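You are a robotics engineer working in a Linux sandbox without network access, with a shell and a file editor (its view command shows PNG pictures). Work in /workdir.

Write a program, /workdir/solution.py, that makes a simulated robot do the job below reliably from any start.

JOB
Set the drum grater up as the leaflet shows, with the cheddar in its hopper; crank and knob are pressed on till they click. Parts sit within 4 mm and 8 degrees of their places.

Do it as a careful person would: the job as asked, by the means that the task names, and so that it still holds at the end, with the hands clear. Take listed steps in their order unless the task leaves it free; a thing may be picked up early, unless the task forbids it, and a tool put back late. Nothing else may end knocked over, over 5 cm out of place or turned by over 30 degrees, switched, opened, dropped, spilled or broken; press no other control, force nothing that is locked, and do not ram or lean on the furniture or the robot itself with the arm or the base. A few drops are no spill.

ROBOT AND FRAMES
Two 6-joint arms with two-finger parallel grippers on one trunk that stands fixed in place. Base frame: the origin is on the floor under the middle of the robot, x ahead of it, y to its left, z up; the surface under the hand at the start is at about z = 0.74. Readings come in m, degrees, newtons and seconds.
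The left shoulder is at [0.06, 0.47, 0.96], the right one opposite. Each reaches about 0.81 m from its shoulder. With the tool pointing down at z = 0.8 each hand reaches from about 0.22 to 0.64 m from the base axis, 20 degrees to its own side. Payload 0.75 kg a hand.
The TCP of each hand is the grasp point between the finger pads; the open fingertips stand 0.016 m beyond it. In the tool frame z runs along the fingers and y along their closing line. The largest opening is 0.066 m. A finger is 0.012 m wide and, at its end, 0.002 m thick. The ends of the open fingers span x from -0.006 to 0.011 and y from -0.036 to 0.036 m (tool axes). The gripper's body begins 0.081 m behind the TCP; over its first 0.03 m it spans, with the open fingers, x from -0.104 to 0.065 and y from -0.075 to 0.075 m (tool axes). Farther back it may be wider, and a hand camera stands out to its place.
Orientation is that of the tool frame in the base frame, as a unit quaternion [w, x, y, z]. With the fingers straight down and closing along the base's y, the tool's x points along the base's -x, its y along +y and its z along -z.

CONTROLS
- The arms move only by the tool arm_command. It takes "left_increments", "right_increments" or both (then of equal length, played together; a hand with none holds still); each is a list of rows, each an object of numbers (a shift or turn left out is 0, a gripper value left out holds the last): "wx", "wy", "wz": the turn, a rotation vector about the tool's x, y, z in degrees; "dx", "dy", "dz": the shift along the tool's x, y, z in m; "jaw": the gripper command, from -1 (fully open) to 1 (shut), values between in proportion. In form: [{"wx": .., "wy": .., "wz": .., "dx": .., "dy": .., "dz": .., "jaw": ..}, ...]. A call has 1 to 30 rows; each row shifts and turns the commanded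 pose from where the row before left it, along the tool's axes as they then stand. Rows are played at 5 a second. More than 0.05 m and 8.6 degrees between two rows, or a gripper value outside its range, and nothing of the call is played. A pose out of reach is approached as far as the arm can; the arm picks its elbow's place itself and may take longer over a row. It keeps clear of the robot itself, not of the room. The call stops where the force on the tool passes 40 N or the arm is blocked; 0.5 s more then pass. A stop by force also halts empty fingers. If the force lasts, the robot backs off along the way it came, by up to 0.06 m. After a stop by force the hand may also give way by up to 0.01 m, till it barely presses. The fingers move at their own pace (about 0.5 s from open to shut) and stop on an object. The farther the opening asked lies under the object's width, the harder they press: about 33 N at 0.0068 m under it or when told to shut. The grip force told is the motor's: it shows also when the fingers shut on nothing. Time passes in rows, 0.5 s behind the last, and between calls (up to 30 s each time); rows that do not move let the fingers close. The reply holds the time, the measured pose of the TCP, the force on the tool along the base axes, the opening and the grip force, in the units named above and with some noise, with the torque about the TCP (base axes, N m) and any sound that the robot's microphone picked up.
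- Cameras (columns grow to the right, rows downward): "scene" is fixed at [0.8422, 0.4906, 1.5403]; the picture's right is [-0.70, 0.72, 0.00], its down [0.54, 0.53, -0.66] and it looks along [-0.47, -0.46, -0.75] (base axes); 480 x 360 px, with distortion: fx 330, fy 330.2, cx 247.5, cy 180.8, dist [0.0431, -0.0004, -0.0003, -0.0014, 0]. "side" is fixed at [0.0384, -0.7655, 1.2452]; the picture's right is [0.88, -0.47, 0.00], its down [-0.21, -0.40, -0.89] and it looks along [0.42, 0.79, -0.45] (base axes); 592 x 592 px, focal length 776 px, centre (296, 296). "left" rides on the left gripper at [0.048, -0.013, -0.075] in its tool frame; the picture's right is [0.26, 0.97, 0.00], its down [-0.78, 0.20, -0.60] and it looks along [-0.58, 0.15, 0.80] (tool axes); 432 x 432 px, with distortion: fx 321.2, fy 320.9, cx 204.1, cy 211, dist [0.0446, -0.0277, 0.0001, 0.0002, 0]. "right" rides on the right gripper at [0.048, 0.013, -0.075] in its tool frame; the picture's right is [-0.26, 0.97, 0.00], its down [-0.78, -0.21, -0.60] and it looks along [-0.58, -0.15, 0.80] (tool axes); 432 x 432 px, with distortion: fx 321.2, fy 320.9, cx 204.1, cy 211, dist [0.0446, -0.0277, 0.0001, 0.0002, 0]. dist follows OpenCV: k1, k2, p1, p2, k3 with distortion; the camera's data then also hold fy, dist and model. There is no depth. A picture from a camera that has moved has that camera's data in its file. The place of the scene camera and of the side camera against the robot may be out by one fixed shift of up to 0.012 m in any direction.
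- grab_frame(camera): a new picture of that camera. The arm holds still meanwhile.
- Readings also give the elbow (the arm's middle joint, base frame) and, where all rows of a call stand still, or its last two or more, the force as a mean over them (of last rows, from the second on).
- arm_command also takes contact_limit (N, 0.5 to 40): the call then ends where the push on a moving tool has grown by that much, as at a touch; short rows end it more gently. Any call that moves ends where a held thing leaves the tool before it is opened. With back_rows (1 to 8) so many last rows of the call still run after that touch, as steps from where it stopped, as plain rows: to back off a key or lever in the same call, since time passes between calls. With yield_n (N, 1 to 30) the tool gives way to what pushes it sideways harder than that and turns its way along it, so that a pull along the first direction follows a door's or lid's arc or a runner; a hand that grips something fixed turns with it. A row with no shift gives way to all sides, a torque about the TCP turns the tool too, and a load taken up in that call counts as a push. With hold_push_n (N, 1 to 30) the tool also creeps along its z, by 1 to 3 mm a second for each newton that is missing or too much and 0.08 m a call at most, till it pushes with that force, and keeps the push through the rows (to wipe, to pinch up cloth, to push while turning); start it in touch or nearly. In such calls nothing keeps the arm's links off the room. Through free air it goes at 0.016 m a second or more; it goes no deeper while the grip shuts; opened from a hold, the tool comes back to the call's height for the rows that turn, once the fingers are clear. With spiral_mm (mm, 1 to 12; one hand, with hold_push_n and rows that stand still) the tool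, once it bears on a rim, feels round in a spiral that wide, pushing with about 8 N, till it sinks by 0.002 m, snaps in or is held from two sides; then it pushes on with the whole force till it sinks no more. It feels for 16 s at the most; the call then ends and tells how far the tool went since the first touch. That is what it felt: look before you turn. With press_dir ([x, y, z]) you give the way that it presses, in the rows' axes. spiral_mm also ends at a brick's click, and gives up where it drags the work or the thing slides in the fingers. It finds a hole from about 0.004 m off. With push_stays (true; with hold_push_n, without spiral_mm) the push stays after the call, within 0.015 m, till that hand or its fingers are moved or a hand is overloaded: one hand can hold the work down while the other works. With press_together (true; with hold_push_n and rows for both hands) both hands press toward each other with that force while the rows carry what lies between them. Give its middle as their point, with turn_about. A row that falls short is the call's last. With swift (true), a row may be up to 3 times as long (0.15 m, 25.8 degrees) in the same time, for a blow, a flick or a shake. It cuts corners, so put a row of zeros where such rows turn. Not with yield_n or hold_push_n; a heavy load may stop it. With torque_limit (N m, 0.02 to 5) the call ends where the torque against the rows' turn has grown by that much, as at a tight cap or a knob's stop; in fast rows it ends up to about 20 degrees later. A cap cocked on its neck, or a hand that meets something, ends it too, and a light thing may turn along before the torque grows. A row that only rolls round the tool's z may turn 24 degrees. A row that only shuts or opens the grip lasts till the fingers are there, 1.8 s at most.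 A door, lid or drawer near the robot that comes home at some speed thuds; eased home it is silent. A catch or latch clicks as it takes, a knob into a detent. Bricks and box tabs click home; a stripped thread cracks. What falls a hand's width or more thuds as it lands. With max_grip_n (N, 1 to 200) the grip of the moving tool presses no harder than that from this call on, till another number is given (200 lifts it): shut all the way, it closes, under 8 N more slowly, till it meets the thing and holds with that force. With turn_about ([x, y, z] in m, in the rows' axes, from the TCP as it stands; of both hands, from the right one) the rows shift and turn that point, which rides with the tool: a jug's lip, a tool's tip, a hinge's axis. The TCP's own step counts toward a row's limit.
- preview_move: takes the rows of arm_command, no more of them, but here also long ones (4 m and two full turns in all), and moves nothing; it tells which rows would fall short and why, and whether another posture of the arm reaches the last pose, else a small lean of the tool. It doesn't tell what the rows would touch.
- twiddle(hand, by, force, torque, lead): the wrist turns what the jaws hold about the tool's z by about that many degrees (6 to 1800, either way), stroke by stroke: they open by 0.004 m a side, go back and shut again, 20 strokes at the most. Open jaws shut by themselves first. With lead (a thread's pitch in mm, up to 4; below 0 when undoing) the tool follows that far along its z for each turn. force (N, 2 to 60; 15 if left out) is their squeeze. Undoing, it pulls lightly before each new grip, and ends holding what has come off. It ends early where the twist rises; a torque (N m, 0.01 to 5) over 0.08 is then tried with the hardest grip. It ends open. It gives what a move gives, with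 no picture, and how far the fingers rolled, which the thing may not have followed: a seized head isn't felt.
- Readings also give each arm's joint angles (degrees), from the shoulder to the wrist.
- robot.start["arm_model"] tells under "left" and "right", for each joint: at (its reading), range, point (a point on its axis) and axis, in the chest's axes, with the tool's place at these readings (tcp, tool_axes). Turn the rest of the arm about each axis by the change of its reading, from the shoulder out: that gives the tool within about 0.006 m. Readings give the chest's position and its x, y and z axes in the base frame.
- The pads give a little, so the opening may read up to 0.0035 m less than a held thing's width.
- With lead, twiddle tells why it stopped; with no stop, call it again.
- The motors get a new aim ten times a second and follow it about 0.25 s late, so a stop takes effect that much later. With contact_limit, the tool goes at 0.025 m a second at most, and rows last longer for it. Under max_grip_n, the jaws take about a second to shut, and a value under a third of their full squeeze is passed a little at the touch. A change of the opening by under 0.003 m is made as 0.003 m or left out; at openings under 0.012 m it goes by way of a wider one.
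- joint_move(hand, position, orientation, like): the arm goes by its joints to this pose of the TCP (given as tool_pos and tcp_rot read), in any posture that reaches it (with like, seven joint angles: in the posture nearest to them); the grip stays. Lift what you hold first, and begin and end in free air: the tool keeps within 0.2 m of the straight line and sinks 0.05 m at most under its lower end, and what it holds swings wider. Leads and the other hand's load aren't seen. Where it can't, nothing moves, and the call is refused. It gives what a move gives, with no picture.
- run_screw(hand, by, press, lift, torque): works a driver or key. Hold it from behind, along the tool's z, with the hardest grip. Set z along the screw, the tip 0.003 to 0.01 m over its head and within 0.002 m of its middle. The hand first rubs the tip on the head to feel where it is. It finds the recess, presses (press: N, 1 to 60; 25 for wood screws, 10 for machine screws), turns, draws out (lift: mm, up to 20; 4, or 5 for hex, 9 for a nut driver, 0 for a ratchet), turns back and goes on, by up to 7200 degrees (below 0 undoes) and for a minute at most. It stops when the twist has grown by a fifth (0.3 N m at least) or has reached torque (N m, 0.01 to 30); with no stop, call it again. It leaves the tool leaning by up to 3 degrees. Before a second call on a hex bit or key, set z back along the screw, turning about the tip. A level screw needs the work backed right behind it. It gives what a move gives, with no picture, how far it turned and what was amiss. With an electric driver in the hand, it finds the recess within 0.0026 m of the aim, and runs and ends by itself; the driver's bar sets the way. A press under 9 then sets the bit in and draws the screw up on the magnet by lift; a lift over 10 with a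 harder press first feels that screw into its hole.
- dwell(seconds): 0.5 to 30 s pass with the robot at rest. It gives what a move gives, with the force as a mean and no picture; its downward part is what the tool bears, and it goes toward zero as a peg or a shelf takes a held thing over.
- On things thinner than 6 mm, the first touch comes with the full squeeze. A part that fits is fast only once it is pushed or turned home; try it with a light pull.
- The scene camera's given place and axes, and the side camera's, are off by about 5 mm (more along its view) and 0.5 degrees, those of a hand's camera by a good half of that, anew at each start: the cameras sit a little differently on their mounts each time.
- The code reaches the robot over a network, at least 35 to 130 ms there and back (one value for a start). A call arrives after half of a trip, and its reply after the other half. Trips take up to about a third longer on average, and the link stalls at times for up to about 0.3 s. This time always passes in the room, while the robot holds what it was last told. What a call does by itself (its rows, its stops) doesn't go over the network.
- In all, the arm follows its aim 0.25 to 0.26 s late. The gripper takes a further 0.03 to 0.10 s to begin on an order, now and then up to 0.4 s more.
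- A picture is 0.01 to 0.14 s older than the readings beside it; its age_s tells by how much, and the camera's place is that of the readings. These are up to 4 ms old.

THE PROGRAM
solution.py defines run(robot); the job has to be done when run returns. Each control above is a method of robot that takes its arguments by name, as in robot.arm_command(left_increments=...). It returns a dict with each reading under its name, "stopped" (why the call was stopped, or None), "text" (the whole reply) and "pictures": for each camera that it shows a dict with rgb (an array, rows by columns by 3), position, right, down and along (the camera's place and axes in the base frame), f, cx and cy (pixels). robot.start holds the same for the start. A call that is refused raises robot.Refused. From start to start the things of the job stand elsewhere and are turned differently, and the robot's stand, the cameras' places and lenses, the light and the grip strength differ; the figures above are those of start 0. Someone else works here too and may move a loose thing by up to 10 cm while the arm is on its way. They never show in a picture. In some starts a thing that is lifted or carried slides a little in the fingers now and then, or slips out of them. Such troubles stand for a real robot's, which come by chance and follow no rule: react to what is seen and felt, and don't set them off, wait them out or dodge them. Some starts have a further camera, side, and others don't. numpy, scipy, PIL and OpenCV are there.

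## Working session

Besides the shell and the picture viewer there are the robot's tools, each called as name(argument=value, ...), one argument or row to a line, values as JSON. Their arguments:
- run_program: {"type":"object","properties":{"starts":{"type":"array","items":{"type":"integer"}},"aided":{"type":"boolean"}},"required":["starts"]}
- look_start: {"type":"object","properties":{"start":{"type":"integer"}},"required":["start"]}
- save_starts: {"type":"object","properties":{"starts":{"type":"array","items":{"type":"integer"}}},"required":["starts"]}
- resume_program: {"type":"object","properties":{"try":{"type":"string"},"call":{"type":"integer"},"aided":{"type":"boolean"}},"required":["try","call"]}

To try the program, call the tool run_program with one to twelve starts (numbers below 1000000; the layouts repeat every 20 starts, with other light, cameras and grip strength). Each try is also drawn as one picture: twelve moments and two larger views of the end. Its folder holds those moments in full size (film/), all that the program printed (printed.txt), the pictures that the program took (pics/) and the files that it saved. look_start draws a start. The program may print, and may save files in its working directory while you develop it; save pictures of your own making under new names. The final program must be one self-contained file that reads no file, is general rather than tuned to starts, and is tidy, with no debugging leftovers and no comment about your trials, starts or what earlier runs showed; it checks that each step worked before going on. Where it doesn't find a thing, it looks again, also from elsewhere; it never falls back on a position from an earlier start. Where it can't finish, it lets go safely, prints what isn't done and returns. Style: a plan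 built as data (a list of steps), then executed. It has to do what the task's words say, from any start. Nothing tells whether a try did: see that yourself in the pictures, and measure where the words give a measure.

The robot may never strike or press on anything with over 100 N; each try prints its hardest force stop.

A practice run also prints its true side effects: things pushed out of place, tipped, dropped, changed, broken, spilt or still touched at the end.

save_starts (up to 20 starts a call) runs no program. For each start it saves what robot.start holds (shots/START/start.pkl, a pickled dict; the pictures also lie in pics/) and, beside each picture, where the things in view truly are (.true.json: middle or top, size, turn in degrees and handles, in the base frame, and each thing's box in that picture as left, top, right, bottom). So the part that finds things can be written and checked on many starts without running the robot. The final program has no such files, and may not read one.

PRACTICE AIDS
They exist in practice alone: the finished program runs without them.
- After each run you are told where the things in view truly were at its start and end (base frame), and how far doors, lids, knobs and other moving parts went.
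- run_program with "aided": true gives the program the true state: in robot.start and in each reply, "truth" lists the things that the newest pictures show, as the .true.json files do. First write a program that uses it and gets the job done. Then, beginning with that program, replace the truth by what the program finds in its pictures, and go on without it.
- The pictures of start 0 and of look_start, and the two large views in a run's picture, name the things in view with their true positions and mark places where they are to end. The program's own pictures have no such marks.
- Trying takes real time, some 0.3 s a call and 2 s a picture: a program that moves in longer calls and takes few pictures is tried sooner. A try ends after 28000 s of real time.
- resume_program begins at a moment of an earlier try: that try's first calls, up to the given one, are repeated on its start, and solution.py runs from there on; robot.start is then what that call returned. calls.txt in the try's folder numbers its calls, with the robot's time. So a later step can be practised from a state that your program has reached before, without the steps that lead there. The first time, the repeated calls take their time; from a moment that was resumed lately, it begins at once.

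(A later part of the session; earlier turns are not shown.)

run_program(
  starts=[15],
  aided=true,
)

```text
start 15: the program ran to its end; ended at 322 s after 213 calls; force stops 0; side effects: none; picture: runs/011_start15/film.png
truly, at the start (base frame, m): grater base middle [0.492, 0.047, 0.757], turned -74.0 degrees; grater post middle [0.433, -0.193, 0.791], turned -165.0 degrees; grater barrel middle [0.38, 0.258, 0.798], turned 102.0 degrees; grating drum middle [0.394, 0.38, 0.779], turned 82.0 degrees; grater hopper middle [0.523, -0.297, 0.778], turned 165.0 degrees; cheddar block middle [0.428, -0.26, 0.773], turned -178.0 degrees; grater pusher middle [0.448, -0.321, 0.782], turned 93.0 degrees; small blue bowl middle [0.567, 0.441, 0.775], turned 171.0 degrees; grater crank middle [0.371, -0.145, 0.764], turned 5.0 degrees; grater knob middle [0.365, -0.227, 0.764], turned 5.0 degrees; prep board middle [0.432, -0.23, 0.746], turned -85.0 degrees; prep board middle [0.445, 0.325, 0.75], turned -98.0 degrees; grater leaflet middle [0.725, 0.108, 0.873], turned -87.0 degrees
truly, at the end (base frame, m): grater base middle [0.492, 0.047, 0.757], turned -74.0 degrees; grater post middle [0.433, -0.193, 0.791], turned -165.0 degrees; grater barrel middle [0.38, 0.258, 0.798], turned 102.0 degrees; grating drum middle [0.394, 0.38, 0.779], turned 82.0 degrees; grater hopper middle [0.523, -0.297, 0.778], turned 165.0 degrees; cheddar block middle [0.428, -0.26, 0.773], turned -178.0 degrees; grater pusher middle [0.448, -0.321, 0.782], turned 93.0 degrees; small blue bowl middle [0.567, 0.441, 0.775], turned 171.0 degrees; grater crank middle [0.371, -0.145, 0.764], turned 5.0 degrees; grater knob middle [0.365, -0.227, 0.764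], turned 5.0 degrees; prep board middle [0.445, 0.325, 0.75], turned -98.0 degrees; prep board middle [0.432, -0.23, 0.746], turned -85.0 degrees

.
.
.
.
.
.
.
.
.
.
.
.
.
.
.
.
.
.
.
.
.
.
.
.
.
.
.
.
.
.
.
.
.
.
.
.
.
.
.
.
.
.
.
.
.
.
.
.
.
.
.
.
.
.
.
.
.
.
.
.
.
.
.
.
.
.
.
.
.
.
.
.
.
.
.
.
.
.
.
.
.
.
.
.
.
.
.
.
.
.
.
.
.
.
.
.
.
.
.
.
.
.
.
.
.
.
.
.
.
.
.
.
.
.
.
.
.
.
.
.
.
.
.
.
.
.
.
.
.
.
.
.
.
.
.
.
.
.
.
.
.
.
.
.
.
.
.
.
.
.
.
.
.
.
.
.
.
.
.
.
.
.
.
.
.
.
.
.
.
.
.
.
.
.
.
.
.
.
.
.
.
.
.
.
.
.
.
.
.
.
.
.
.
.
.
.
.
.
.
.
.
.
.
.
.
.
.
.
.
.
.
.
.
.
.
.
.
.
.
.
.
.
.
.
.
.
.
.
.
.
.
.
.
.
.
.
.
.
.
.
.
.
.
.
.
.
.
.
.
.
.
.
.
.
.
.
.
.
.
.
.
.
.
.
.
.
.
.
.
.
.
.
.
.
.
.
.
.
.
.
.
.
.
.
.
.
.
.
.
.
.
.
.
.
.
.
.
.
.
.
.
.
.
.
.
.
.
.
.
.
.
.
.
.
.
.
.
.
.
.
.
.
.
.
.
.
.
.
.
.
.
.
.
.
.
.
.
.
.
.
.
.
.
.
.
.
.
.
.
.
.
.
.
.
.
.
.
.
.
.
.
.
.
.
.
.
.
.
.
.
.
.
.
.
.
.
.
.
.
.
.
.
.
.
.
.
.
.
.
.
.
.
.
.
.
.
.
.
.
.
.
.
.
.
.
.
.
.
.
.
.
.
.
.
.
.
.
.
.
.
.
.
.
.
.
.
.
.
.
.
.
.
.
.
.
.
.
.
.
.
.
.
.
.
.
.
.
.
.
.
.
.
.
.
.
.
.
.
.
.
.
.
.
.
.
.
.
.
.
.
.
.
.
.
.
.
.
.
.
.
.
.
.
.
.
.
.
.
.
.
.
.
.
.
.
.
.
.
.
.
.
.
.
.
.
.
.
.
.
.
.
.
.
.
.
.
.
.
.
.
.
.
.
.
.
.
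.
.
.
.
.
.
.
.
.
.
.
.
.
.
.
.
.
.
.
.
.
.
.
.
.
.
.
.
.
.
.
.
.
.
.
.
.
.
.
.
.
.
.
.
.
.
.
.
.
.
.
.
.
.
.
.
.
.
.
.
.
.
.
.
.
.
.
.
.
.
.
.
.
.
.
.
.
.
.
.
.
.
.
.
.
.
.
.
.
.
.
.
.
.
.
.
.
.
.
.
.
.
.
.
.
.
.
.
.
.
.
.
.
.
.
.
.
.
.
.
.
.
.
.
.
.
.
.
.
.
.
.
.
.
.
.
.
.
.
.
.
.
.
.
.
.
.
.
.
.
.
.
.
.
.
.
.
.
.
.
.
.
.
.
.
.
.
.
.
.
.
.
.
.
.
.
.
.
.
.
.
.
.
.
.
.
.
.
.
.
.
.
.
.
.
.
.
.
.
.
.
.
.
.
.
.
.
.
.
.
.
.
.
.
.
.
.
.
.
.
.
.
.
.
.
.
.
.
.
.
.
.
.
.
.
.
.
.
.
.
.
.
.
.
.
.
.
.
.
.
.
.
.
.
.
.
.
.
.
.
.
.
.
.
.
.
.
.
.
.
.
.
.
.
.
.
.
.
.
.
.
.
.
.
.
.
.
.
.
.
.
.
.
.
.
.
.
.
.
.
.
.
.
.
.
.
.
.
.
.
.
.
.
.
.
.
.
.
.
.
.
.
.
.
.
.
.
.
.
.
.
.
.
.
.
.
.
.
.
.
.
.
.
.
.
.
.
.
.
.
.
.
.
.
.
.
.
.
.
.
.
.
.
.
.
.
.
.
.
.
.
.
.
.
.
.
.
.
.
.
.
.
.
.
.
.
.
.
.
.
.
.
.
.
.
.
.
.
.
.
.
.
.
.
.
.
.
.
.
.
.
.
.
.
.
.
.
.
.
.
.
.
.
.
.
.
.
.
.
.
.
.
.
.
.
.
.
.
.
.
.
.
.
.
.
.
.
.
.
.
.
.
.
.
.
.
.
.
.
.
.
.
.
.
.
.
.
.
.
.
.
.
.
.
.
.
.
.
.
.
.
.
.
.
.
.
.
.
.
.
.
.
.
.
.
.
.
.
.
.
.
.
.
.
.
.
.
.
.
.
.
.
.
.
.
.
.
.
.
.
.
.
.
.
.
.
.
.
.
.
.
.
.
.
.
.
.
.
.
.
.
.
.
.
.
.
.
.
.
.
.
.
.
.
.
.
.
.
.
.
.
.
.
.
.
.
.
.
.
.
.
.
.
.
.
.
.
.
.
.
.
.
.
.
.
.
.
.
.
.
.
.
.
.
.
.
.
.
.
.
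.
.
.
.
.
.
.
.
.
.
.
.
.
.
.
.
.
.
.
.
.
.
.
.
.
.
.
.
.
.
.
.
.
.
.
.
.
.
.
.
.
.
.
.
.
.
.
.
.
.
.
.
.
.
.
.
.
.
.
.
.
.
.
.
.
.
.
.
.
.
.
.
.
.
.
.
.
.
.
.
.
.
.
.
.
.
.
.
.
.
.
.
.
.
.
.
.
.
.
.
.
.
.
.
.
.
.
.
.
.
.
.
.
.
.
.
.
.
.
.
.
.
.
```

```bash
cd /workdir && ls && wc -l src/*.py
```

```text
__pycache__
b1.pkl
build.sh
dev.py
ex
fing.pkl
fitdim.py
g0.py
g1.py
kin0.py
m2.py
mont.py
old
pics
runs
shots
solution.py
src
start0
sv
t1.py
t10.py
t11.py
t12.py
t13.py
t2.py
t3.py
t4.py
t5.py
t6.py
t7.py
t8.py
t9.py
v
x0.py
   24 src/_head.py
  296 src/a_geom.py
   65 src/b_models.py
   65 src/c_kin.py
  127 src/d_belief.py
  250 src/e_vision.py
  280 src/f_find.py
  156 src/g_rig.py
  171 src/h_plan.py
   56 src/y_dev.py
 1490 total
```

```bash
cd /workdir && grep -v '^\.$' runs/011_start15/printed.txt | grep -v '!!' | cut -c1-600 | head -90
```

```text
time_s: 3.6
left_tool_pos: [0.3145, 0.3789, 1.1154]
left_tcp_rot: [0.131, 0.171, 0.976, -0.03]
left_wrist_force: [11.5, -5.5, 9.6]
left_wrist_torque: [0.17, 0.38, 0.04]
left_finger_gap: 0.066
left_grasp_force: 0.0
left_joint angles: [18.9, -26.1, 0.0, 106.0, 1.0, 84.6, -1.0]
left_elbow: [-0.0139, 0.4949, 1.256]
right_tool_pos: [0.3134, -0.1642, 1.059]
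right_tcp_rot: [-0.004, -0.001, 1.0, -0.003]
right_wrist_force: [-0.9, -2.7, -1.3]
right_wrist_torque: [0.15, -0.06, 0.0]
right_finger_gap: 0.066
right_grasp_force: 0.1
right_joint angles: [50.3, 7.8, 0.0, 80.4, 0.1, 92.4, 50.2]
right_elbow: [0.1239, -0.3929, 1.249]
left joints allow a turn about the tool's z of: [170.0, -170.0]
chest position: [0.0001, 0.0001, 0.9599]
chest axes: [[1.0, 0.0, 0.0], [0.0, 1.0, 0.0], [0.0, 0.0, 1.0]]
right [ 48.01  34.31  58.37  20.86  71.93 -63.11]
   steer [-0.52 -0.65 -1.48  0.27  0.01 -0.06]
   steer [-0.87 -0.   -1.77  0.49  0.7   0.03]
   steer [-1.03 -1.01 -0.91  1.33  1.65  0.12]
   steer [ 0.45 -0.65 -0.23  1.42  2.27 -0.32]
   steer [ 0.62  0.7  -0.79  1.09  2.4   0.  ]
   steer [-1.54 -0.01 -0.29  1.58  2.44  0.3 ]
   steer [-0.5  -0.51 -3.78 -0.11 -0.   -0.12]
right [ 57.89  21.2   83.32 -49.01  58.98  85.08]
   steer [-0.11 -0.78 -1.8   0.12 -0.    0.3 ]
   steer [-1.93  1.49 -0.94 -0.67  0.28 -0.1 ]
   steer [-0.42  0.9   0.03 -0.86  1.22  0.22]
   steer [-0.71 -0.29 -0.25 -0.6   1.19  0.24]
   steer [-0.85 -0.33 -0.32 -0.59  1.19  0.16]
   steer [ 0.45 -0.4  -0.23 -0.58  1.51 -0.31]
   steer [-0.08 -0.49 -2.88 -0.44  0.24 -0.02]
right [58.04 29.65 62.02 -1.57 71.7  -4.23]
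   steer [-1.36 -2.27 -0.36  0.03 -0.18 -0.47]
   steer [-1.83  0.72 -1.71 -0.68 -0.31  0.77]
   steer [ 1.27  1.82 -1.91 -2.08  0.34 -0.46]
   steer [ 2.49 -0.97  0.3  -1.71  0.34  0.21]
   steer [ 2.04 -0.29  2.9  -1.86 -0.09 -0.15]
   steer [ 0.98 -0.15  2.02 -1.87 -0.33 -0.15]
   steer [ 0.76  2.61  3.49  0.83 -0.09  0.03]
right [ 63.06  10.47  90.41 -20.14  49.86  84.99]
   steer [-1.1   1.51 -1.53 -0.02  0.31  0.05]
   steer [ 0.43  0.7  -1.41 -0.06  1.55  0.03]
   steer [ 0.19  2.56 -1.07 -0.75  2.25  0.05]
   steer [-0.57 -0.18 -0.82 -0.31  2.85  0.14]
   steer [ 0.15 -0.76 -0.98 -0.22  3.1   0.1 ]
   steer [-0.23  0.95 -0.37 -0.7   3.24 -0.35]
   steer [ 0.06 -2.09 -3.55 -0.25  0.45 -0.32]
right [47.22 22.28 77.29 29.62 49.35 -6.69]
   steer [-2.05 -1.25 -1.72  0.08 -0.24 -0.01]
   steer [-1.29  2.45 -1.17  0.46  0.04 -0.1 ]
   steer [-1.18 -0.03 -0.19  1.66 -0.04 -0.12]
   steer [ 1.45  1.16 -0.2   1.44  0.56 -0.1 ]
   steer [ 0.5  -0.36 -0.49  1.85  0.41  0.04]
   steer [-0.92  0.56 -0.88  1.86  0.24  0.03]
   steer [-0.61 -0.18 -2.47 -0.08 -0.08 -0.27]
right [ 69.73  -1.07 112.71 -45.68  54.12 118.26]
   steer [ 0.02 -0.61 -1.07  0.15  0.32  0.16]
   steer [-0.41  2.   -0.17 -0.39  0.68  0.13]
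   steer [ 0.2   0.22 -0.3   0.02  0.9   0.05]
   steer [ 0.5  -0.59 -0.48 -0.18  0.07  0.01]
right [53.35 22.3  72.23  0.9  49.93 23.76]
   steer [-1.99  1.04 -1.02  0.01 -0.2  -0.1 ]
   steer [-2.24  1.92 -2.56 -0.14 -0.2  -0.08]
   steer [ 4.1  -2.57  1.28  0.51  0.4   0.26]
   steer [ 2.99 -0.23  1.38 -0.02  0.1  -0.18]
   steer [-1.59  0.85  0.73 -0.32 -1.    0.17]
   steer [ 1.   -0.34  0.06 -0.07 -0.39  0.14]
   steer [ 1.33  0.85  4.51  0.08 -0.46  0.08]
right [ 34.96 -10.62 112.13  12.46  62.79  -8.87]
   steer [-1.12 -1.76 -1.06  0.19 -0.09  0.12]
   steer [-1.05  1.24 -2.    0.62 -0.13  0.07]
   steer [ 0.93  0.24 -0.73  2.69  0.46  0.1 ]
   steer [-1.06  0.4   0.13  3.52  0.09 -0.25]
   steer [-0.15  0.6   0.07  3.51  0.32 -0.15]
   steer [-0.05  0.65 -0.08  3.5   0.36 -0.15]
   steer [-1.31 -0.84 -1.51 -0.2   0.31  0.02]
right [ 46.79  15.44  91.13  55.77  47.52 -81.83]
   steer [-1.88 -2.34 -1.25  0.23 -0.09  0.07]
   steer [-2.72  0.96  0.03 -0.05  0.22 -0.08]
   steer [-0.26  0.41  0.05  0.19  0.92 -0.1 ]
   steer [-0.03 -1.04 -1.99 -0.39 -0.1   0.04]
right [ 53.31  20.82  84.75  43.14  34.42 -78.79]
   steer [-2.76 -2.23 -0.67  0.17 -0.35 -0.11]
   steer [-1.79 -1.11 -2.17 -0.15  0.17  0.01]
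   steer [-0.4   2.06  0.18  0.06  1.49  0.09]
```

```bash
cd /workdir && cat src/_head.py src/a_geom.py src/b_models.py src/c_kin.py
```

```text
"""Sets the drum grater up as its leaflet shows.

The hand cameras find the parts by matching solid models to their pictures. One filter holds the
parts' poses together with the errors of the arms and cameras, so every look also calibrates the
robot. PLAN, at the end of the file, lists the steps; each is checked before the next begins.
"""
from collections import namedtuple
from functools import cached_property
from itertools import product

import cv2
import numpy as np
from scipy.optimize import least_squares
from scipy.spatial import cKDTree
from scipy.spatial.transform import Rotation

MM, DEG = 0.001, np.pi / 180
X, Y, Z = np.eye(3)
TABLE, WOOD, RED, CREAM, ORANGE, BLUE, BLACK, STEEL, GLASS, PAPER = range(10)


class Trouble(Exception):
    """An attempt at a step did not work out."""


# ---------------------------------------------------------------- poses

def rot(axis, degrees):
    """Rotation matrix about a coordinate axis (0, 1, 2) or about a vector."""
    axis = np.eye(3)[axis] if np.isscalar(axis) else unit(axis)
    return cv2.Rodrigues(axis * np.radians(degrees))[0]


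def unit(v):
    v = np.asarray(v, float)
    return v / np.maximum(np.linalg.norm(v, axis=-1, keepdims=True), 1e-12)


def pose(R=None, p=(0, 0, 0)):
    T = np.eye(4)
    if R is not None:
        T[:3, :3] = R
    T[:3, 3] = p
    return T


def shift(x, y, z):
    return pose(None, (x, y, z))


def inv(T):
    return pose(T[:3, :3].T, -T[:3, :3].T @ T[:3, 3])


def apply(T, points):
    return np.asarray(points) @ T[:3, :3].T + T[:3, 3]


def moved(T, by):
    return pose(T[:3, :3], T[:3, 3] + by)


def rotvec(R):
    v = 0.5 * np.array([R[2, 1] - R[1, 2], R[0, 2] - R[2, 0], R[1, 0] - R[0, 1]])
    sine, cosine = np.linalg.norm(v), 0.5 * (np.trace(R) - 1)
    if cosine < -0.99:
        return Rotation.from_matrix(R).as_rotvec()
    return v * (np.arctan2(sine, cosine) / sine if sine > 1e-12 else 1.0)


def nudged(T, d):
    """T shifted by d[:3] and turned about its own origin by d[3:], both in the outer frame."""
    return pose(cv2.Rodrigues(np.array(d[3:], float))[0] @ T[:3, :3], T[:3, 3] + d[:3])


def delta(A, B):
    """The nudge that takes B to A."""
    return np.concatenate([A[:3, 3] - B[:3, 3], rotvec(A[:3, :3] @ B[:3, :3].T)])


def apart(A, B):
    """Distance and angle (degrees) between two poses."""
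    d = delta(A, B)
    return np.linalg.norm(d[:3]), np.degrees(np.linalg.norm(d[3:]))


def skew(v):
    return np.array([[0, -v[2], v[1]], [v[2], 0, -v[0]], [-v[1], v[0], 0]])


def adjoint(T):
    """Carries a twist (shift, turn) from the frame T into the outer frame."""
    A = np.zeros((6, 6))
    A[:3, :3] = A[3:, 3:] = T[:3, :3]
    A[:3, 3:] = skew(T[:3, 3]) @ T[:3, :3]
    return A


def spread(mm, degrees):
    """Six standard deviations: of a shift and of a turn, each one number or three."""
    return np.r_[np.ones(3) * mm * MM, np.ones(3) * degrees * DEG]


def about(point, R):
    """The turn R about a point."""
    return pose(R, point - R @ point)


def frame(p, z, y=None):
    """A frame at p with the given z axis, its y as near to the given one as can be."""
    z = unit(z)
    x = unit(np.cross(np.eye(3)[np.abs(z).argmin()] if y is None else y, z))
    return pose(np.column_stack([x, np.cross(z, x), z]), p)


def stacked(R, p):
    T = np.tile(np.eye(4), (len(R), 1, 1))
    T[:, :3, :3], T[:, :3, 3] = R, p
    return T


def sphere(n):
    z, a = 1 - (2 * np.arange(n) + 1) / n, np.arange(n) * np.pi * (3 - np.sqrt(5))
    return np.column_stack([np.sqrt(1 - z * z) * np.cos(a), np.sqrt(1 - z * z) * np.sin(a), z])


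ASPECTS = sphere(200)


# ---------------------------------------------------------------- solid models

class Piece:
    """A convex solid lofted between two outlines (mm) along an axis; paint None cuts it away."""

    def __init__(self, paint, low, high, z0, z1, at=(0, 0), axis=2, soft=False):
        def lift(outline, z):
            flat = np.column_stack([outline + at, np.full(len(outline), z)])
            return np.roll(flat, (axis + 1) % 3, axis=1) * MM

        self.paint, self.soft = paint, soft
        self.low, self.high = lift(low, z0), lift(high, z1)
        self.sides = unit(np.cross(np.roll(self.low, -1, 0) - self.low, self.high - self.low))
        up = np.eye(3)[axis]
        self.normals = np.vstack([self.sides, -up, up])
        self.offsets = np.r_[(self.sides * self.low).sum(1), -z0 * MM, z1 * MM]


def rectangle(a, b):
    return np.array([[a, b], [-a, b], [-a, -b], [a, -b]]) / 2


def circle(diameter, corners=36):
    a = (np.arange(corners) + 0.5) * 2 * np.pi / corners
    return np.column_stack([np.cos(a), np.sin(a)]) * diameter / (1 + np.cos(np.pi / corners))


def block(paint, a, b, z0, z1, at=(0, 0), axis=2, grow=0):
    return Piece(paint, rectangle(a, b), rectangle(a + grow, b + grow), z0, z1, at, axis)


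def disc(paint, diameter, z0, z1, at=(0, 0), axis=2, grow=0):
    corners = 36 if diameter > 30 else 20
    return Piece(paint, circle(diameter, corners), circle(diameter + grow, corners), z0, z1, at, axis)


def plate(paint, a, b, radius, z0, z1):
    """A slab with round corners and soft edges, which show only in its outline."""
    middles = np.repeat(rectangle(a - 2 * radius, b - 2 * radius), 5, axis=0)
    angles = np.radians(np.repeat(np.arange(4) * 90, 5) + np.tile(np.linspace(0, 90, 5), 4))
    outline = middles + radius * np.column_stack([np.cos(angles), np.sin(angles)])
    return Piece(paint, outline, outline, z0, z1, soft=True)


def wedge(paint, low, high):
    """A solid between two rectangles, each given as x0, x1, y0, y1, z."""
    ends = [np.array([[x1, y1], [x0, y1], [x0, y0], [x1, y0]], float) for x0, x1, y0, y1, _ in (low, high)]
    return Piece(paint, *ends, low[4], high[4])


class Shape:
    """Pieces added and cut in their order, with sample points on the edges and on the surface."""

    def __init__(self, *pieces, spacing=2.5):
        self.pieces, self.spacing = pieces, spacing * MM
        self.normals = np.vstack([p.normals for p in pieces]).astype(np.float32)
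        self.offsets = np.concatenate([p.offsets for p in pieces]).astype(np.float32)
        self.starts = np.cumsum([0] + [len(p.offsets) for p in pieces[:-1]])
        self.paints = np.array([-1 if p.paint is None else p.paint for p in pieces])
        self.corners = np.vstack([np.vstack([p.low, p.high]) for p in pieces if p.paint is not None])
        self.middle = (self.corners.min(0) + self.corners.max(0)) / 2
        self.radius = np.linalg.norm(self.corners - self.middle, axis=1).max()
        self._sample_edges()
        self._sample_skin()

    def _depths(self, points):
        heights = self.normals @ np.asarray(points, np.float32).T - self.offsets[:, None]
        return np.array([rows.max(0) for rows in np.split(heights, self.starts[1:])])

    def _paint_of(self, within):
        paint = np.full(within.shape[1:], -1)
        for k, colour in enumerate(self.paints):
            paint[within[k]] = colour
        return paint

    def paint_at(self, points):
        """The paint of the solid at each point, -1 in the air."""
        return self._paint_of(self._depths(points) < 0)

    def distance(self, points):
        """A lower bound of each point's distance from the solid, negative inside."""
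        out = np.full(len(points), np.inf)
        for depth, colour in zip(self._depths(points), self.paints):
            out = np.minimum(out, depth) if colour >= 0 else np.maximum(out, -depth)
        return out

    def cast(self, eye, rays, reach=9.0):
        """The distance at which each ray meets the solid (9 where it does not), and the paint there."""
        ahead = rays @ (self.middle - eye)
        near = (np.sum((self.middle - eye) ** 2) - ahead ** 2 < self.radius ** 2) & (ahead - self.radius < reach)
        distance, paint = np.full(len(rays), 9.0), np.full(len(rays), -1)
        if near.any():
            slope = self.normals @ rays[near].T.astype(np.float32) + np.float32(1e-12)
            t = (self.offsets - self.normals @ eye.astype(np.float32))[:, None] / slope
            enter = np.array([r.max(0) for r in np.split(np.where(slope < 0, t, 0), self.starts[1:])])
            leave = np.array([r.min(0) for r in np.split(np.where(slope > 0, t, 9), self.starts[1:])])
            probe = np.where(self.paints[:, None] >= 0, enter, leave) + 5e-5
            paints = self._paint_of((probe > enter[:, None]) & (probe < leave[:, None]))
            probe[paints < 0] = 9
            distance[near], paint[near] = probe.min(0), paints[probe.argmin(0), np.arange(near.sum())]
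        return distance, paint

    def hides(self, eye, points):
        """Whether the solid lies between the eye and each point."""
        length = np.linalg.norm(points - eye, axis=1)
        return self.cast(eye, (points - eye) / length[:, None], length)[0] < length - 0.8 * MM

    def _sample_edges(self):
        rows, lines = [], 0
        for piece in self.pieces:
            is_round = len(piece.low) > 8
            for ring, cap in zip((piece.low, piece.high), piece.normals[-2:]):
                for a, b, side in zip(ring, np.roll(ring, -1, 0), piece.sides):
                    rows.append((a, b, lines, side * piece.soft, cap * piece.soft))
                    lines += not is_round
                lines += 1
            for a, b, before, after in zip(piece.low, piece.high, np.roll(piece.sides, 1, 0), piece.sides):
                rows.append((a, b, lines, before * is_round, after * is_round))
                lines += 1
        a, b, line, before, after = (np.array(column) for column in zip(*rows))
        counts = np.maximum(1, np.round(np.linalg.norm(b - a, axis=1) / self.spacing)).astype(int)
        row = np.repeat(np.arange(len(a)), counts)
        share = np.concatenate([(np.arange(n) + 0.5) / n for n in counts])
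        points, along = a[row] + (b - a)[row] * share[:, None], unit(b - a)[row]
        # A ring of probes round each sample tells whether the finished solid has an edge there.
        u = unit(np.cross(along, np.eye(3)[np.abs(along).argmin(1)]))
        angles = (np.arange(24) + 0.5) * np.pi / 12
        spokes = u[:, None] * np.cos(angles)[:, None] + np.cross(along, u)[:, None] * np.sin(angles)[:, None]
        paint = np.stack([self.paint_at(points + 0.2 * MM * spokes[:, k]) for k in range(24)], 1)
        filled = paint >= 0
        index = np.arange(len(points))
        first = (filled & ~np.roll(filled, 1, 1)).argmax(1)
        last = (filled & ~np.roll(filled, -1, 1)).argmax(1)
        amount, smooth = filled.sum(1), before[row].any(1)
        gentle = (before * after).sum(1)[row] > 0.5
        crease = (np.abs(amount - 12) > 1) | (paint[index, first] != paint[index, last])
        keep = (amount > 1) & (amount < 23) & np.where(gentle, np.abs(amount - 12) <= 2, crease)
        twins = cKDTree(np.c_[points, np.abs(along) * 0.01]).query_pairs(0.3 * MM, output_type='ndarray')
        keep[twins[keep[twins[:, 0]], 1]] = False
        self.edge, self.along, self.line = points[keep], along[keep], line[row][keep]
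        self.outward = -unit((spokes * filled[..., None]).sum(1))[keep]
        self.before, self.after, self.smooth = before[row][keep], after[row][keep], smooth[keep]
        self.src = (row[keep], share[keep])  #DEV

    def _sample_skin(self):
        rng = np.random.default_rng(0)
        points, normals = [], []
        for piece in self.pieces:
            a, b = piece.low, piece.high
            c, d = np.roll(a, -1, 0), np.roll(b, -1, 0)
            faces = [(a, c, d, piece.sides), (a, d, b, piece.sides),
                     (a, c, a * 0 + a.mean(0), a * 0 + piece.normals[-2]),
                     (b, d, b * 0 + b.mean(0), b * 0 + piece.normals[-1])]
            p, q, r, n = (np.vstack(column) for column in zip(*faces))
            area = np.linalg.norm(np.cross(q - p, r - p), axis=1) / 2
            pick = rng.choice(len(area), int(area.sum() / (1.6 * self.spacing) ** 2) + 1, p=area / area.sum())
            w = rng.dirichlet(np.ones(3), len(pick))
            points.append(p[pick] * w[:, :1] + q[pick] * w[:, 1:2] + r[pick] * w[:, 2:])
            normals.append(n[pick] * (-1 if piece.paint is None else 1))
        points, normals = np.vstack(points), np.vstack(normals)
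        paint = self.paint_at(points - 0.1 * MM * normals)
        keep = rng.permutation(np.flatnonzero((paint >= 0) & (self.paint_at(points + 0.1 * MM * normals) < 0)))
        self.skin, self.skin_normal, self.skin_paint = points[keep], normals[keep], paint[keep]

    def edges_from(self, eye):
        """Indices of the edge samples that show from the eye; glass hides none."""
        rays = self.edge - eye
        turning = (rays * self.before).sum(1) * (rays * self.after).sum(1) < 0
        index = np.flatnonzero(~self.smooth | turning)
        if self.paints[0] == GLASS:
            return index
        return index[~self.hides(eye, self.edge[index] + 0.25 * MM * self.outward[index])]

    @cached_property
    def aspects(self):
        """For each of ASPECTS, a fixed number of the edge and surface samples that show from there."""
        def evenly(index, weight, n):
            total = np.cumsum(weight)
            return index[np.searchsorted(total, (np.arange(n) + 0.5) / n * total[-1])]

        edges, skins = [], []
        for way in ASPECTS:
            eye = self.middle + way * (0.22 + self.radius)
            index = self.edges_from(eye)
            edges.append(evenly(index, np.sqrt(1.001 - (self.along[index] @ way) ** 2), 64))
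            index = np.flatnonzero(self.skin_normal[:400] @ way > 0)
            hidden = self.hides(eye, self.skin[index] + 0.25 * MM * self.skin_normal[index])
            skins.append(evenly(index, self.skin_normal[index] @ way * (1.001 - hidden), 32))
        return np.array(edges), np.array(skins)


# ---------------------------------------------------------------- the things

TABLE_TOP, BOARD_TOP = 0.74, 0.752
BORE = dict(at=(0, 50), axis=0)
BOARD = Shape(plate(WOOD, 270.3, 230.3, 12, 2, 11.2), spacing=8)
SHAPES = {
    'left board': BOARD,
    'right board': BOARD,
    'leaflet': Shape(wedge(PAPER, (-96, -94, -211, 211, 4), (54, 56, -211, 211, 266)), spacing=12),
    'base': Shape(plate(RED, 179.5, 111.5, 25, 3, 11),
                  disc(RED, 69, 11, 15.5, (-38, 0)), disc(None, 63.5, 11, 15.5, (-38, 0)),
                  block(RED, 41, 41, 11, 34.2, (40, 0)), block(None, 29.4, 29.4, 11, 34.2, (40, 0)), spacing=3.5),
    'bowl': Shape(disc(BLUE, 59, 0, 3.6), disc(BLUE, 59, 3.6, 8.7, grow=16), disc(BLUE, 75, 8.7, 17.4, grow=10),
                  disc(BLUE, 85, 17.4, 46, grow=7), disc(None, 58, 6, 17.4, grow=20),
                  disc(None, 78, 17.4, 46, grow=7.5), spacing=3.5),
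    'post': Shape(block(CREAM, 26, 26, 0, 22), block(CREAM, 32, 32, 22, 62), block(CREAM, 22, 22, 62, 76.5),
                  block(CREAM, 22, 22, 76.5, 78, grow=-3)),
    'barrel': Shape(disc(CREAM, 60, -35, -24, **BORE), disc(CREAM, 60, -24, 24, **BORE),
                    disc(CREAM, 60, 24, 41.7, **BORE), disc(CREAM, 60, 41.7, 43, grow=-2.6, **BORE),
                    block(CREAM, 48, 48, 68, 92), block(CREAM, 38, 38, 0, 17), block(CREAM, 31, 24, 17, 26),
                    disc(None, 54.5, -35, 37, **BORE), disc(None, 13, 37, 43, **BORE),
                    block(None, 43.5, 43.5, 82, 92), block(None, 37, 37, 50, 82), block(None, 25, 25, 0, 16.5)),
    'drum': Shape(disc(BLACK, 58, 0, 14), disc(STEEL, 50, 14, 77), disc(BLACK, 50, 77, 79),
                  disc(BLACK, 50, 79, 82, grow=-6), disc(STEEL, 10.5, 82, 94), block(STEEL, 8, 8, 94, 107),
                  disc(None, 44, 0, 75)),
    'crank': Shape(disc(BLACK, 24, 0, 16, (-31, 0)), disc(BLACK, 24, 0, 10, (31, 0)), block(BLACK, 62, 15, 0, 9.9),
                   disc(STEEL, 8, 10, 29.5, (31, 0)), block(None, 10.5, 10.5, 0, 16, (-31, 0)), spacing=2),
    'knob': Shape(disc(RED, 24, 0, 30), disc(RED, 24, 30, 33, grow=-6), disc(None, 10.7, 0, 21), spacing=1.5),
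    'hopper': Shape(block(GLASS, 41.5, 41.5, 0, 10), block(GLASS, 46, 46, 10, 52), block(None, 36, 36, 0, 52)),
    'cheddar': Shape(block(ORANGE, 31.6, 31.6, 0.2, 41.8)),
    'pusher': Shape(block(CREAM, 34, 34, 0, 40), block(CREAM, 44, 44, 40, 44), disc(RED, 22, 44, 58),
                    disc(RED, 22, 58, 60, grow=-4)),
}
BOARDS = ('left board', 'right board')
ROUND = ('bowl', 'knob')
SQUARE = ('post', 'drum', 'hopper', 'cheddar', 'pusher')

# The ways in which a loose thing rests on a level surface, the usual one first.
UPRIGHT, LYING, UPTURNED = np.eye(3), rot(0, 90), rot(0, 180)
RESTS = {
    'bowl': [UPRIGHT],
    'cheddar': [UPRIGHT, LYING],
    'drum': [LYING, UPRIGHT],
    'crank': [LYING, rot(0, -90), UPRIGHT],
    'barrel': [UPRIGHT, LYING, rot(0, -90), UPTURNED],
    'pusher': [UPRIGHT, rot(0, 83)],
    'knob': [LYING, UPRIGHT, UPTURNED],
    'post': [UPRIGHT, LYING, UPTURNED],
    'hopper': [UPRIGHT, LYING, UPTURNED],
}


def twins(name, step=30):
    """The turns that leave a part looking and fitting the same."""
    angles = range(0, 360, step if name in ROUND else 90 if name in SQUARE else 360)
    turns = [pose(rot(2, a)) for a in angles]
    if name == 'cheddar':
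        turns += [T @ about(SHAPES[name].middle, UPTURNED) for T in turns]
    return turns


def middle(name, T):
    return apply(T, SHAPES[name].middle)


# ---------------------------------------------------------------- the arms' geometry

SIDES = {'left': -1, 'right': 1}
OTHER = {'left': 'right', 'right': 'left'}
SHOULDER = {side: np.array([0.06, -0.47 * sign, 0.96]) for side, sign in SIDES.items()}
UPPER_ARM, FOREARM, HAND = np.array([0.05955, 0, 0.3]), 0.3, 0.1997
LIMITS = np.radians([[-170, 170], [-100, 66], [25, 174], [-170, 170], [8, 122], [-170, 170]])
MOUNT = {'left': nudged(np.eye(4), np.array([0.0482, -0.0128, -0.0737, -0.5441, -0.4191, 1.2643])),
         'right': nudged(np.eye(4), np.array([0.0482, 0.0128, -0.0737, -0.4481, -0.5829, 1.7591]))}
FINGER = Shape(wedge(BLACK, (-14.2, 16, 3.1, 16.4, -20), (-1.5, 8.4, -0.25, 1.15, 16.5)), spacing=1.5)
FINGER_HULL = Shape(wedge(BLACK, (-25, 23, 4.8, 29.5, -50), (-2, 9, -0.7, 1.6, 17.1)),
                    wedge(BLACK, (-28, 34, 1, 36, -80), (-24, 31, 1, 33, -43)), spacing=6)


def hinge(axis, angle):
    c, s = np.cos(angle), np.sin(angle)
    return np.array([[c, -s, 0], [s, c, 0], [0, 0, 1]] if axis == 2 else [[c, 0, s], [0, 1, 0], [-s, 0, c]])


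def linkage(side, q):
    """The tool's pose, the joints' axes and a point on each axis."""
    sign, shoulder = SIDES[side], SHOULDER[side]
    waist = hinge(2, sign * q[0])
    forearm = waist @ hinge(1, q[1] + q[2]) @ hinge(2, sign * q[3])
    tool = forearm @ hinge(1, q[4]) @ hinge(2, sign * q[5])
    elbow = shoulder + waist @ hinge(1, q[1]) @ UPPER_ARM
    wrist = elbow + forearm[:, 2] * FOREARM
    axes = np.array([sign * Z, waist[:, 1], waist[:, 1], sign * forearm[:, 2], forearm[:, 1], sign * tool[:, 2]])
    return pose(tool, wrist + tool[:, 2] * HAND), axes, np.array([shoulder, shoulder, elbow, wrist, wrist, wrist])


def forward(side, q):
    return linkage(side, q)[0]


def jacobian(side, q, point):
    """How a point that rides with the tool shifts, and the tool turns, with each joint."""
    _, axes, origins = linkage(side, q)
    return np.vstack([np.cross(axes, point - origins).T, axes.T])


def inverse(side, T):
    """The joint angles for a tool pose, elbow up; None where it is out of reach."""
    sign, upper = SIDES[side], np.hypot(UPPER_ARM[0], UPPER_ARM[2])
    wrist = T[:3, 3] - T[:3, 2] * HAND - SHOULDER[side]
    cosine = (wrist @ wrist - upper ** 2 - FOREARM ** 2) / (2 * upper * FOREARM)
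    if abs(cosine) > 1:
        return None
    bend, crook, waist = np.arccos(cosine), np.arctan2(UPPER_ARM[0], UPPER_ARM[2]), np.arctan2(wrist[1], wrist[0])
    lift = (np.arctan2(np.hypot(wrist[0], wrist[1]), wrist[2])
            - np.arctan2(FOREARM * np.sin(bend), upper + FOREARM * cosine))
    M = (hinge(2, waist) @ hinge(1, lift + bend)).T @ T[:3, :3]
    return np.array([sign * waist, lift - crook, bend + crook, sign * np.arctan2(M[1, 2], M[0, 2]),
                     np.arctan2(np.hypot(M[0, 2], M[1, 2]), M[2, 2]), sign * np.arctan2(M[2, 1], -M[2, 0])])


def allowed(q):
    return q is not None and bool(np.all((q > LIMITS[:, 0]) & (q < LIMITS[:, 1])))


def fingers(tool, gap):
    """The frames of the two fingers; the second is mirrored."""
    return [tool @ pose(np.diag([1.0, way, 1.0]), (0, way * gap / 2, 0)) for way in (1, -1)]
```

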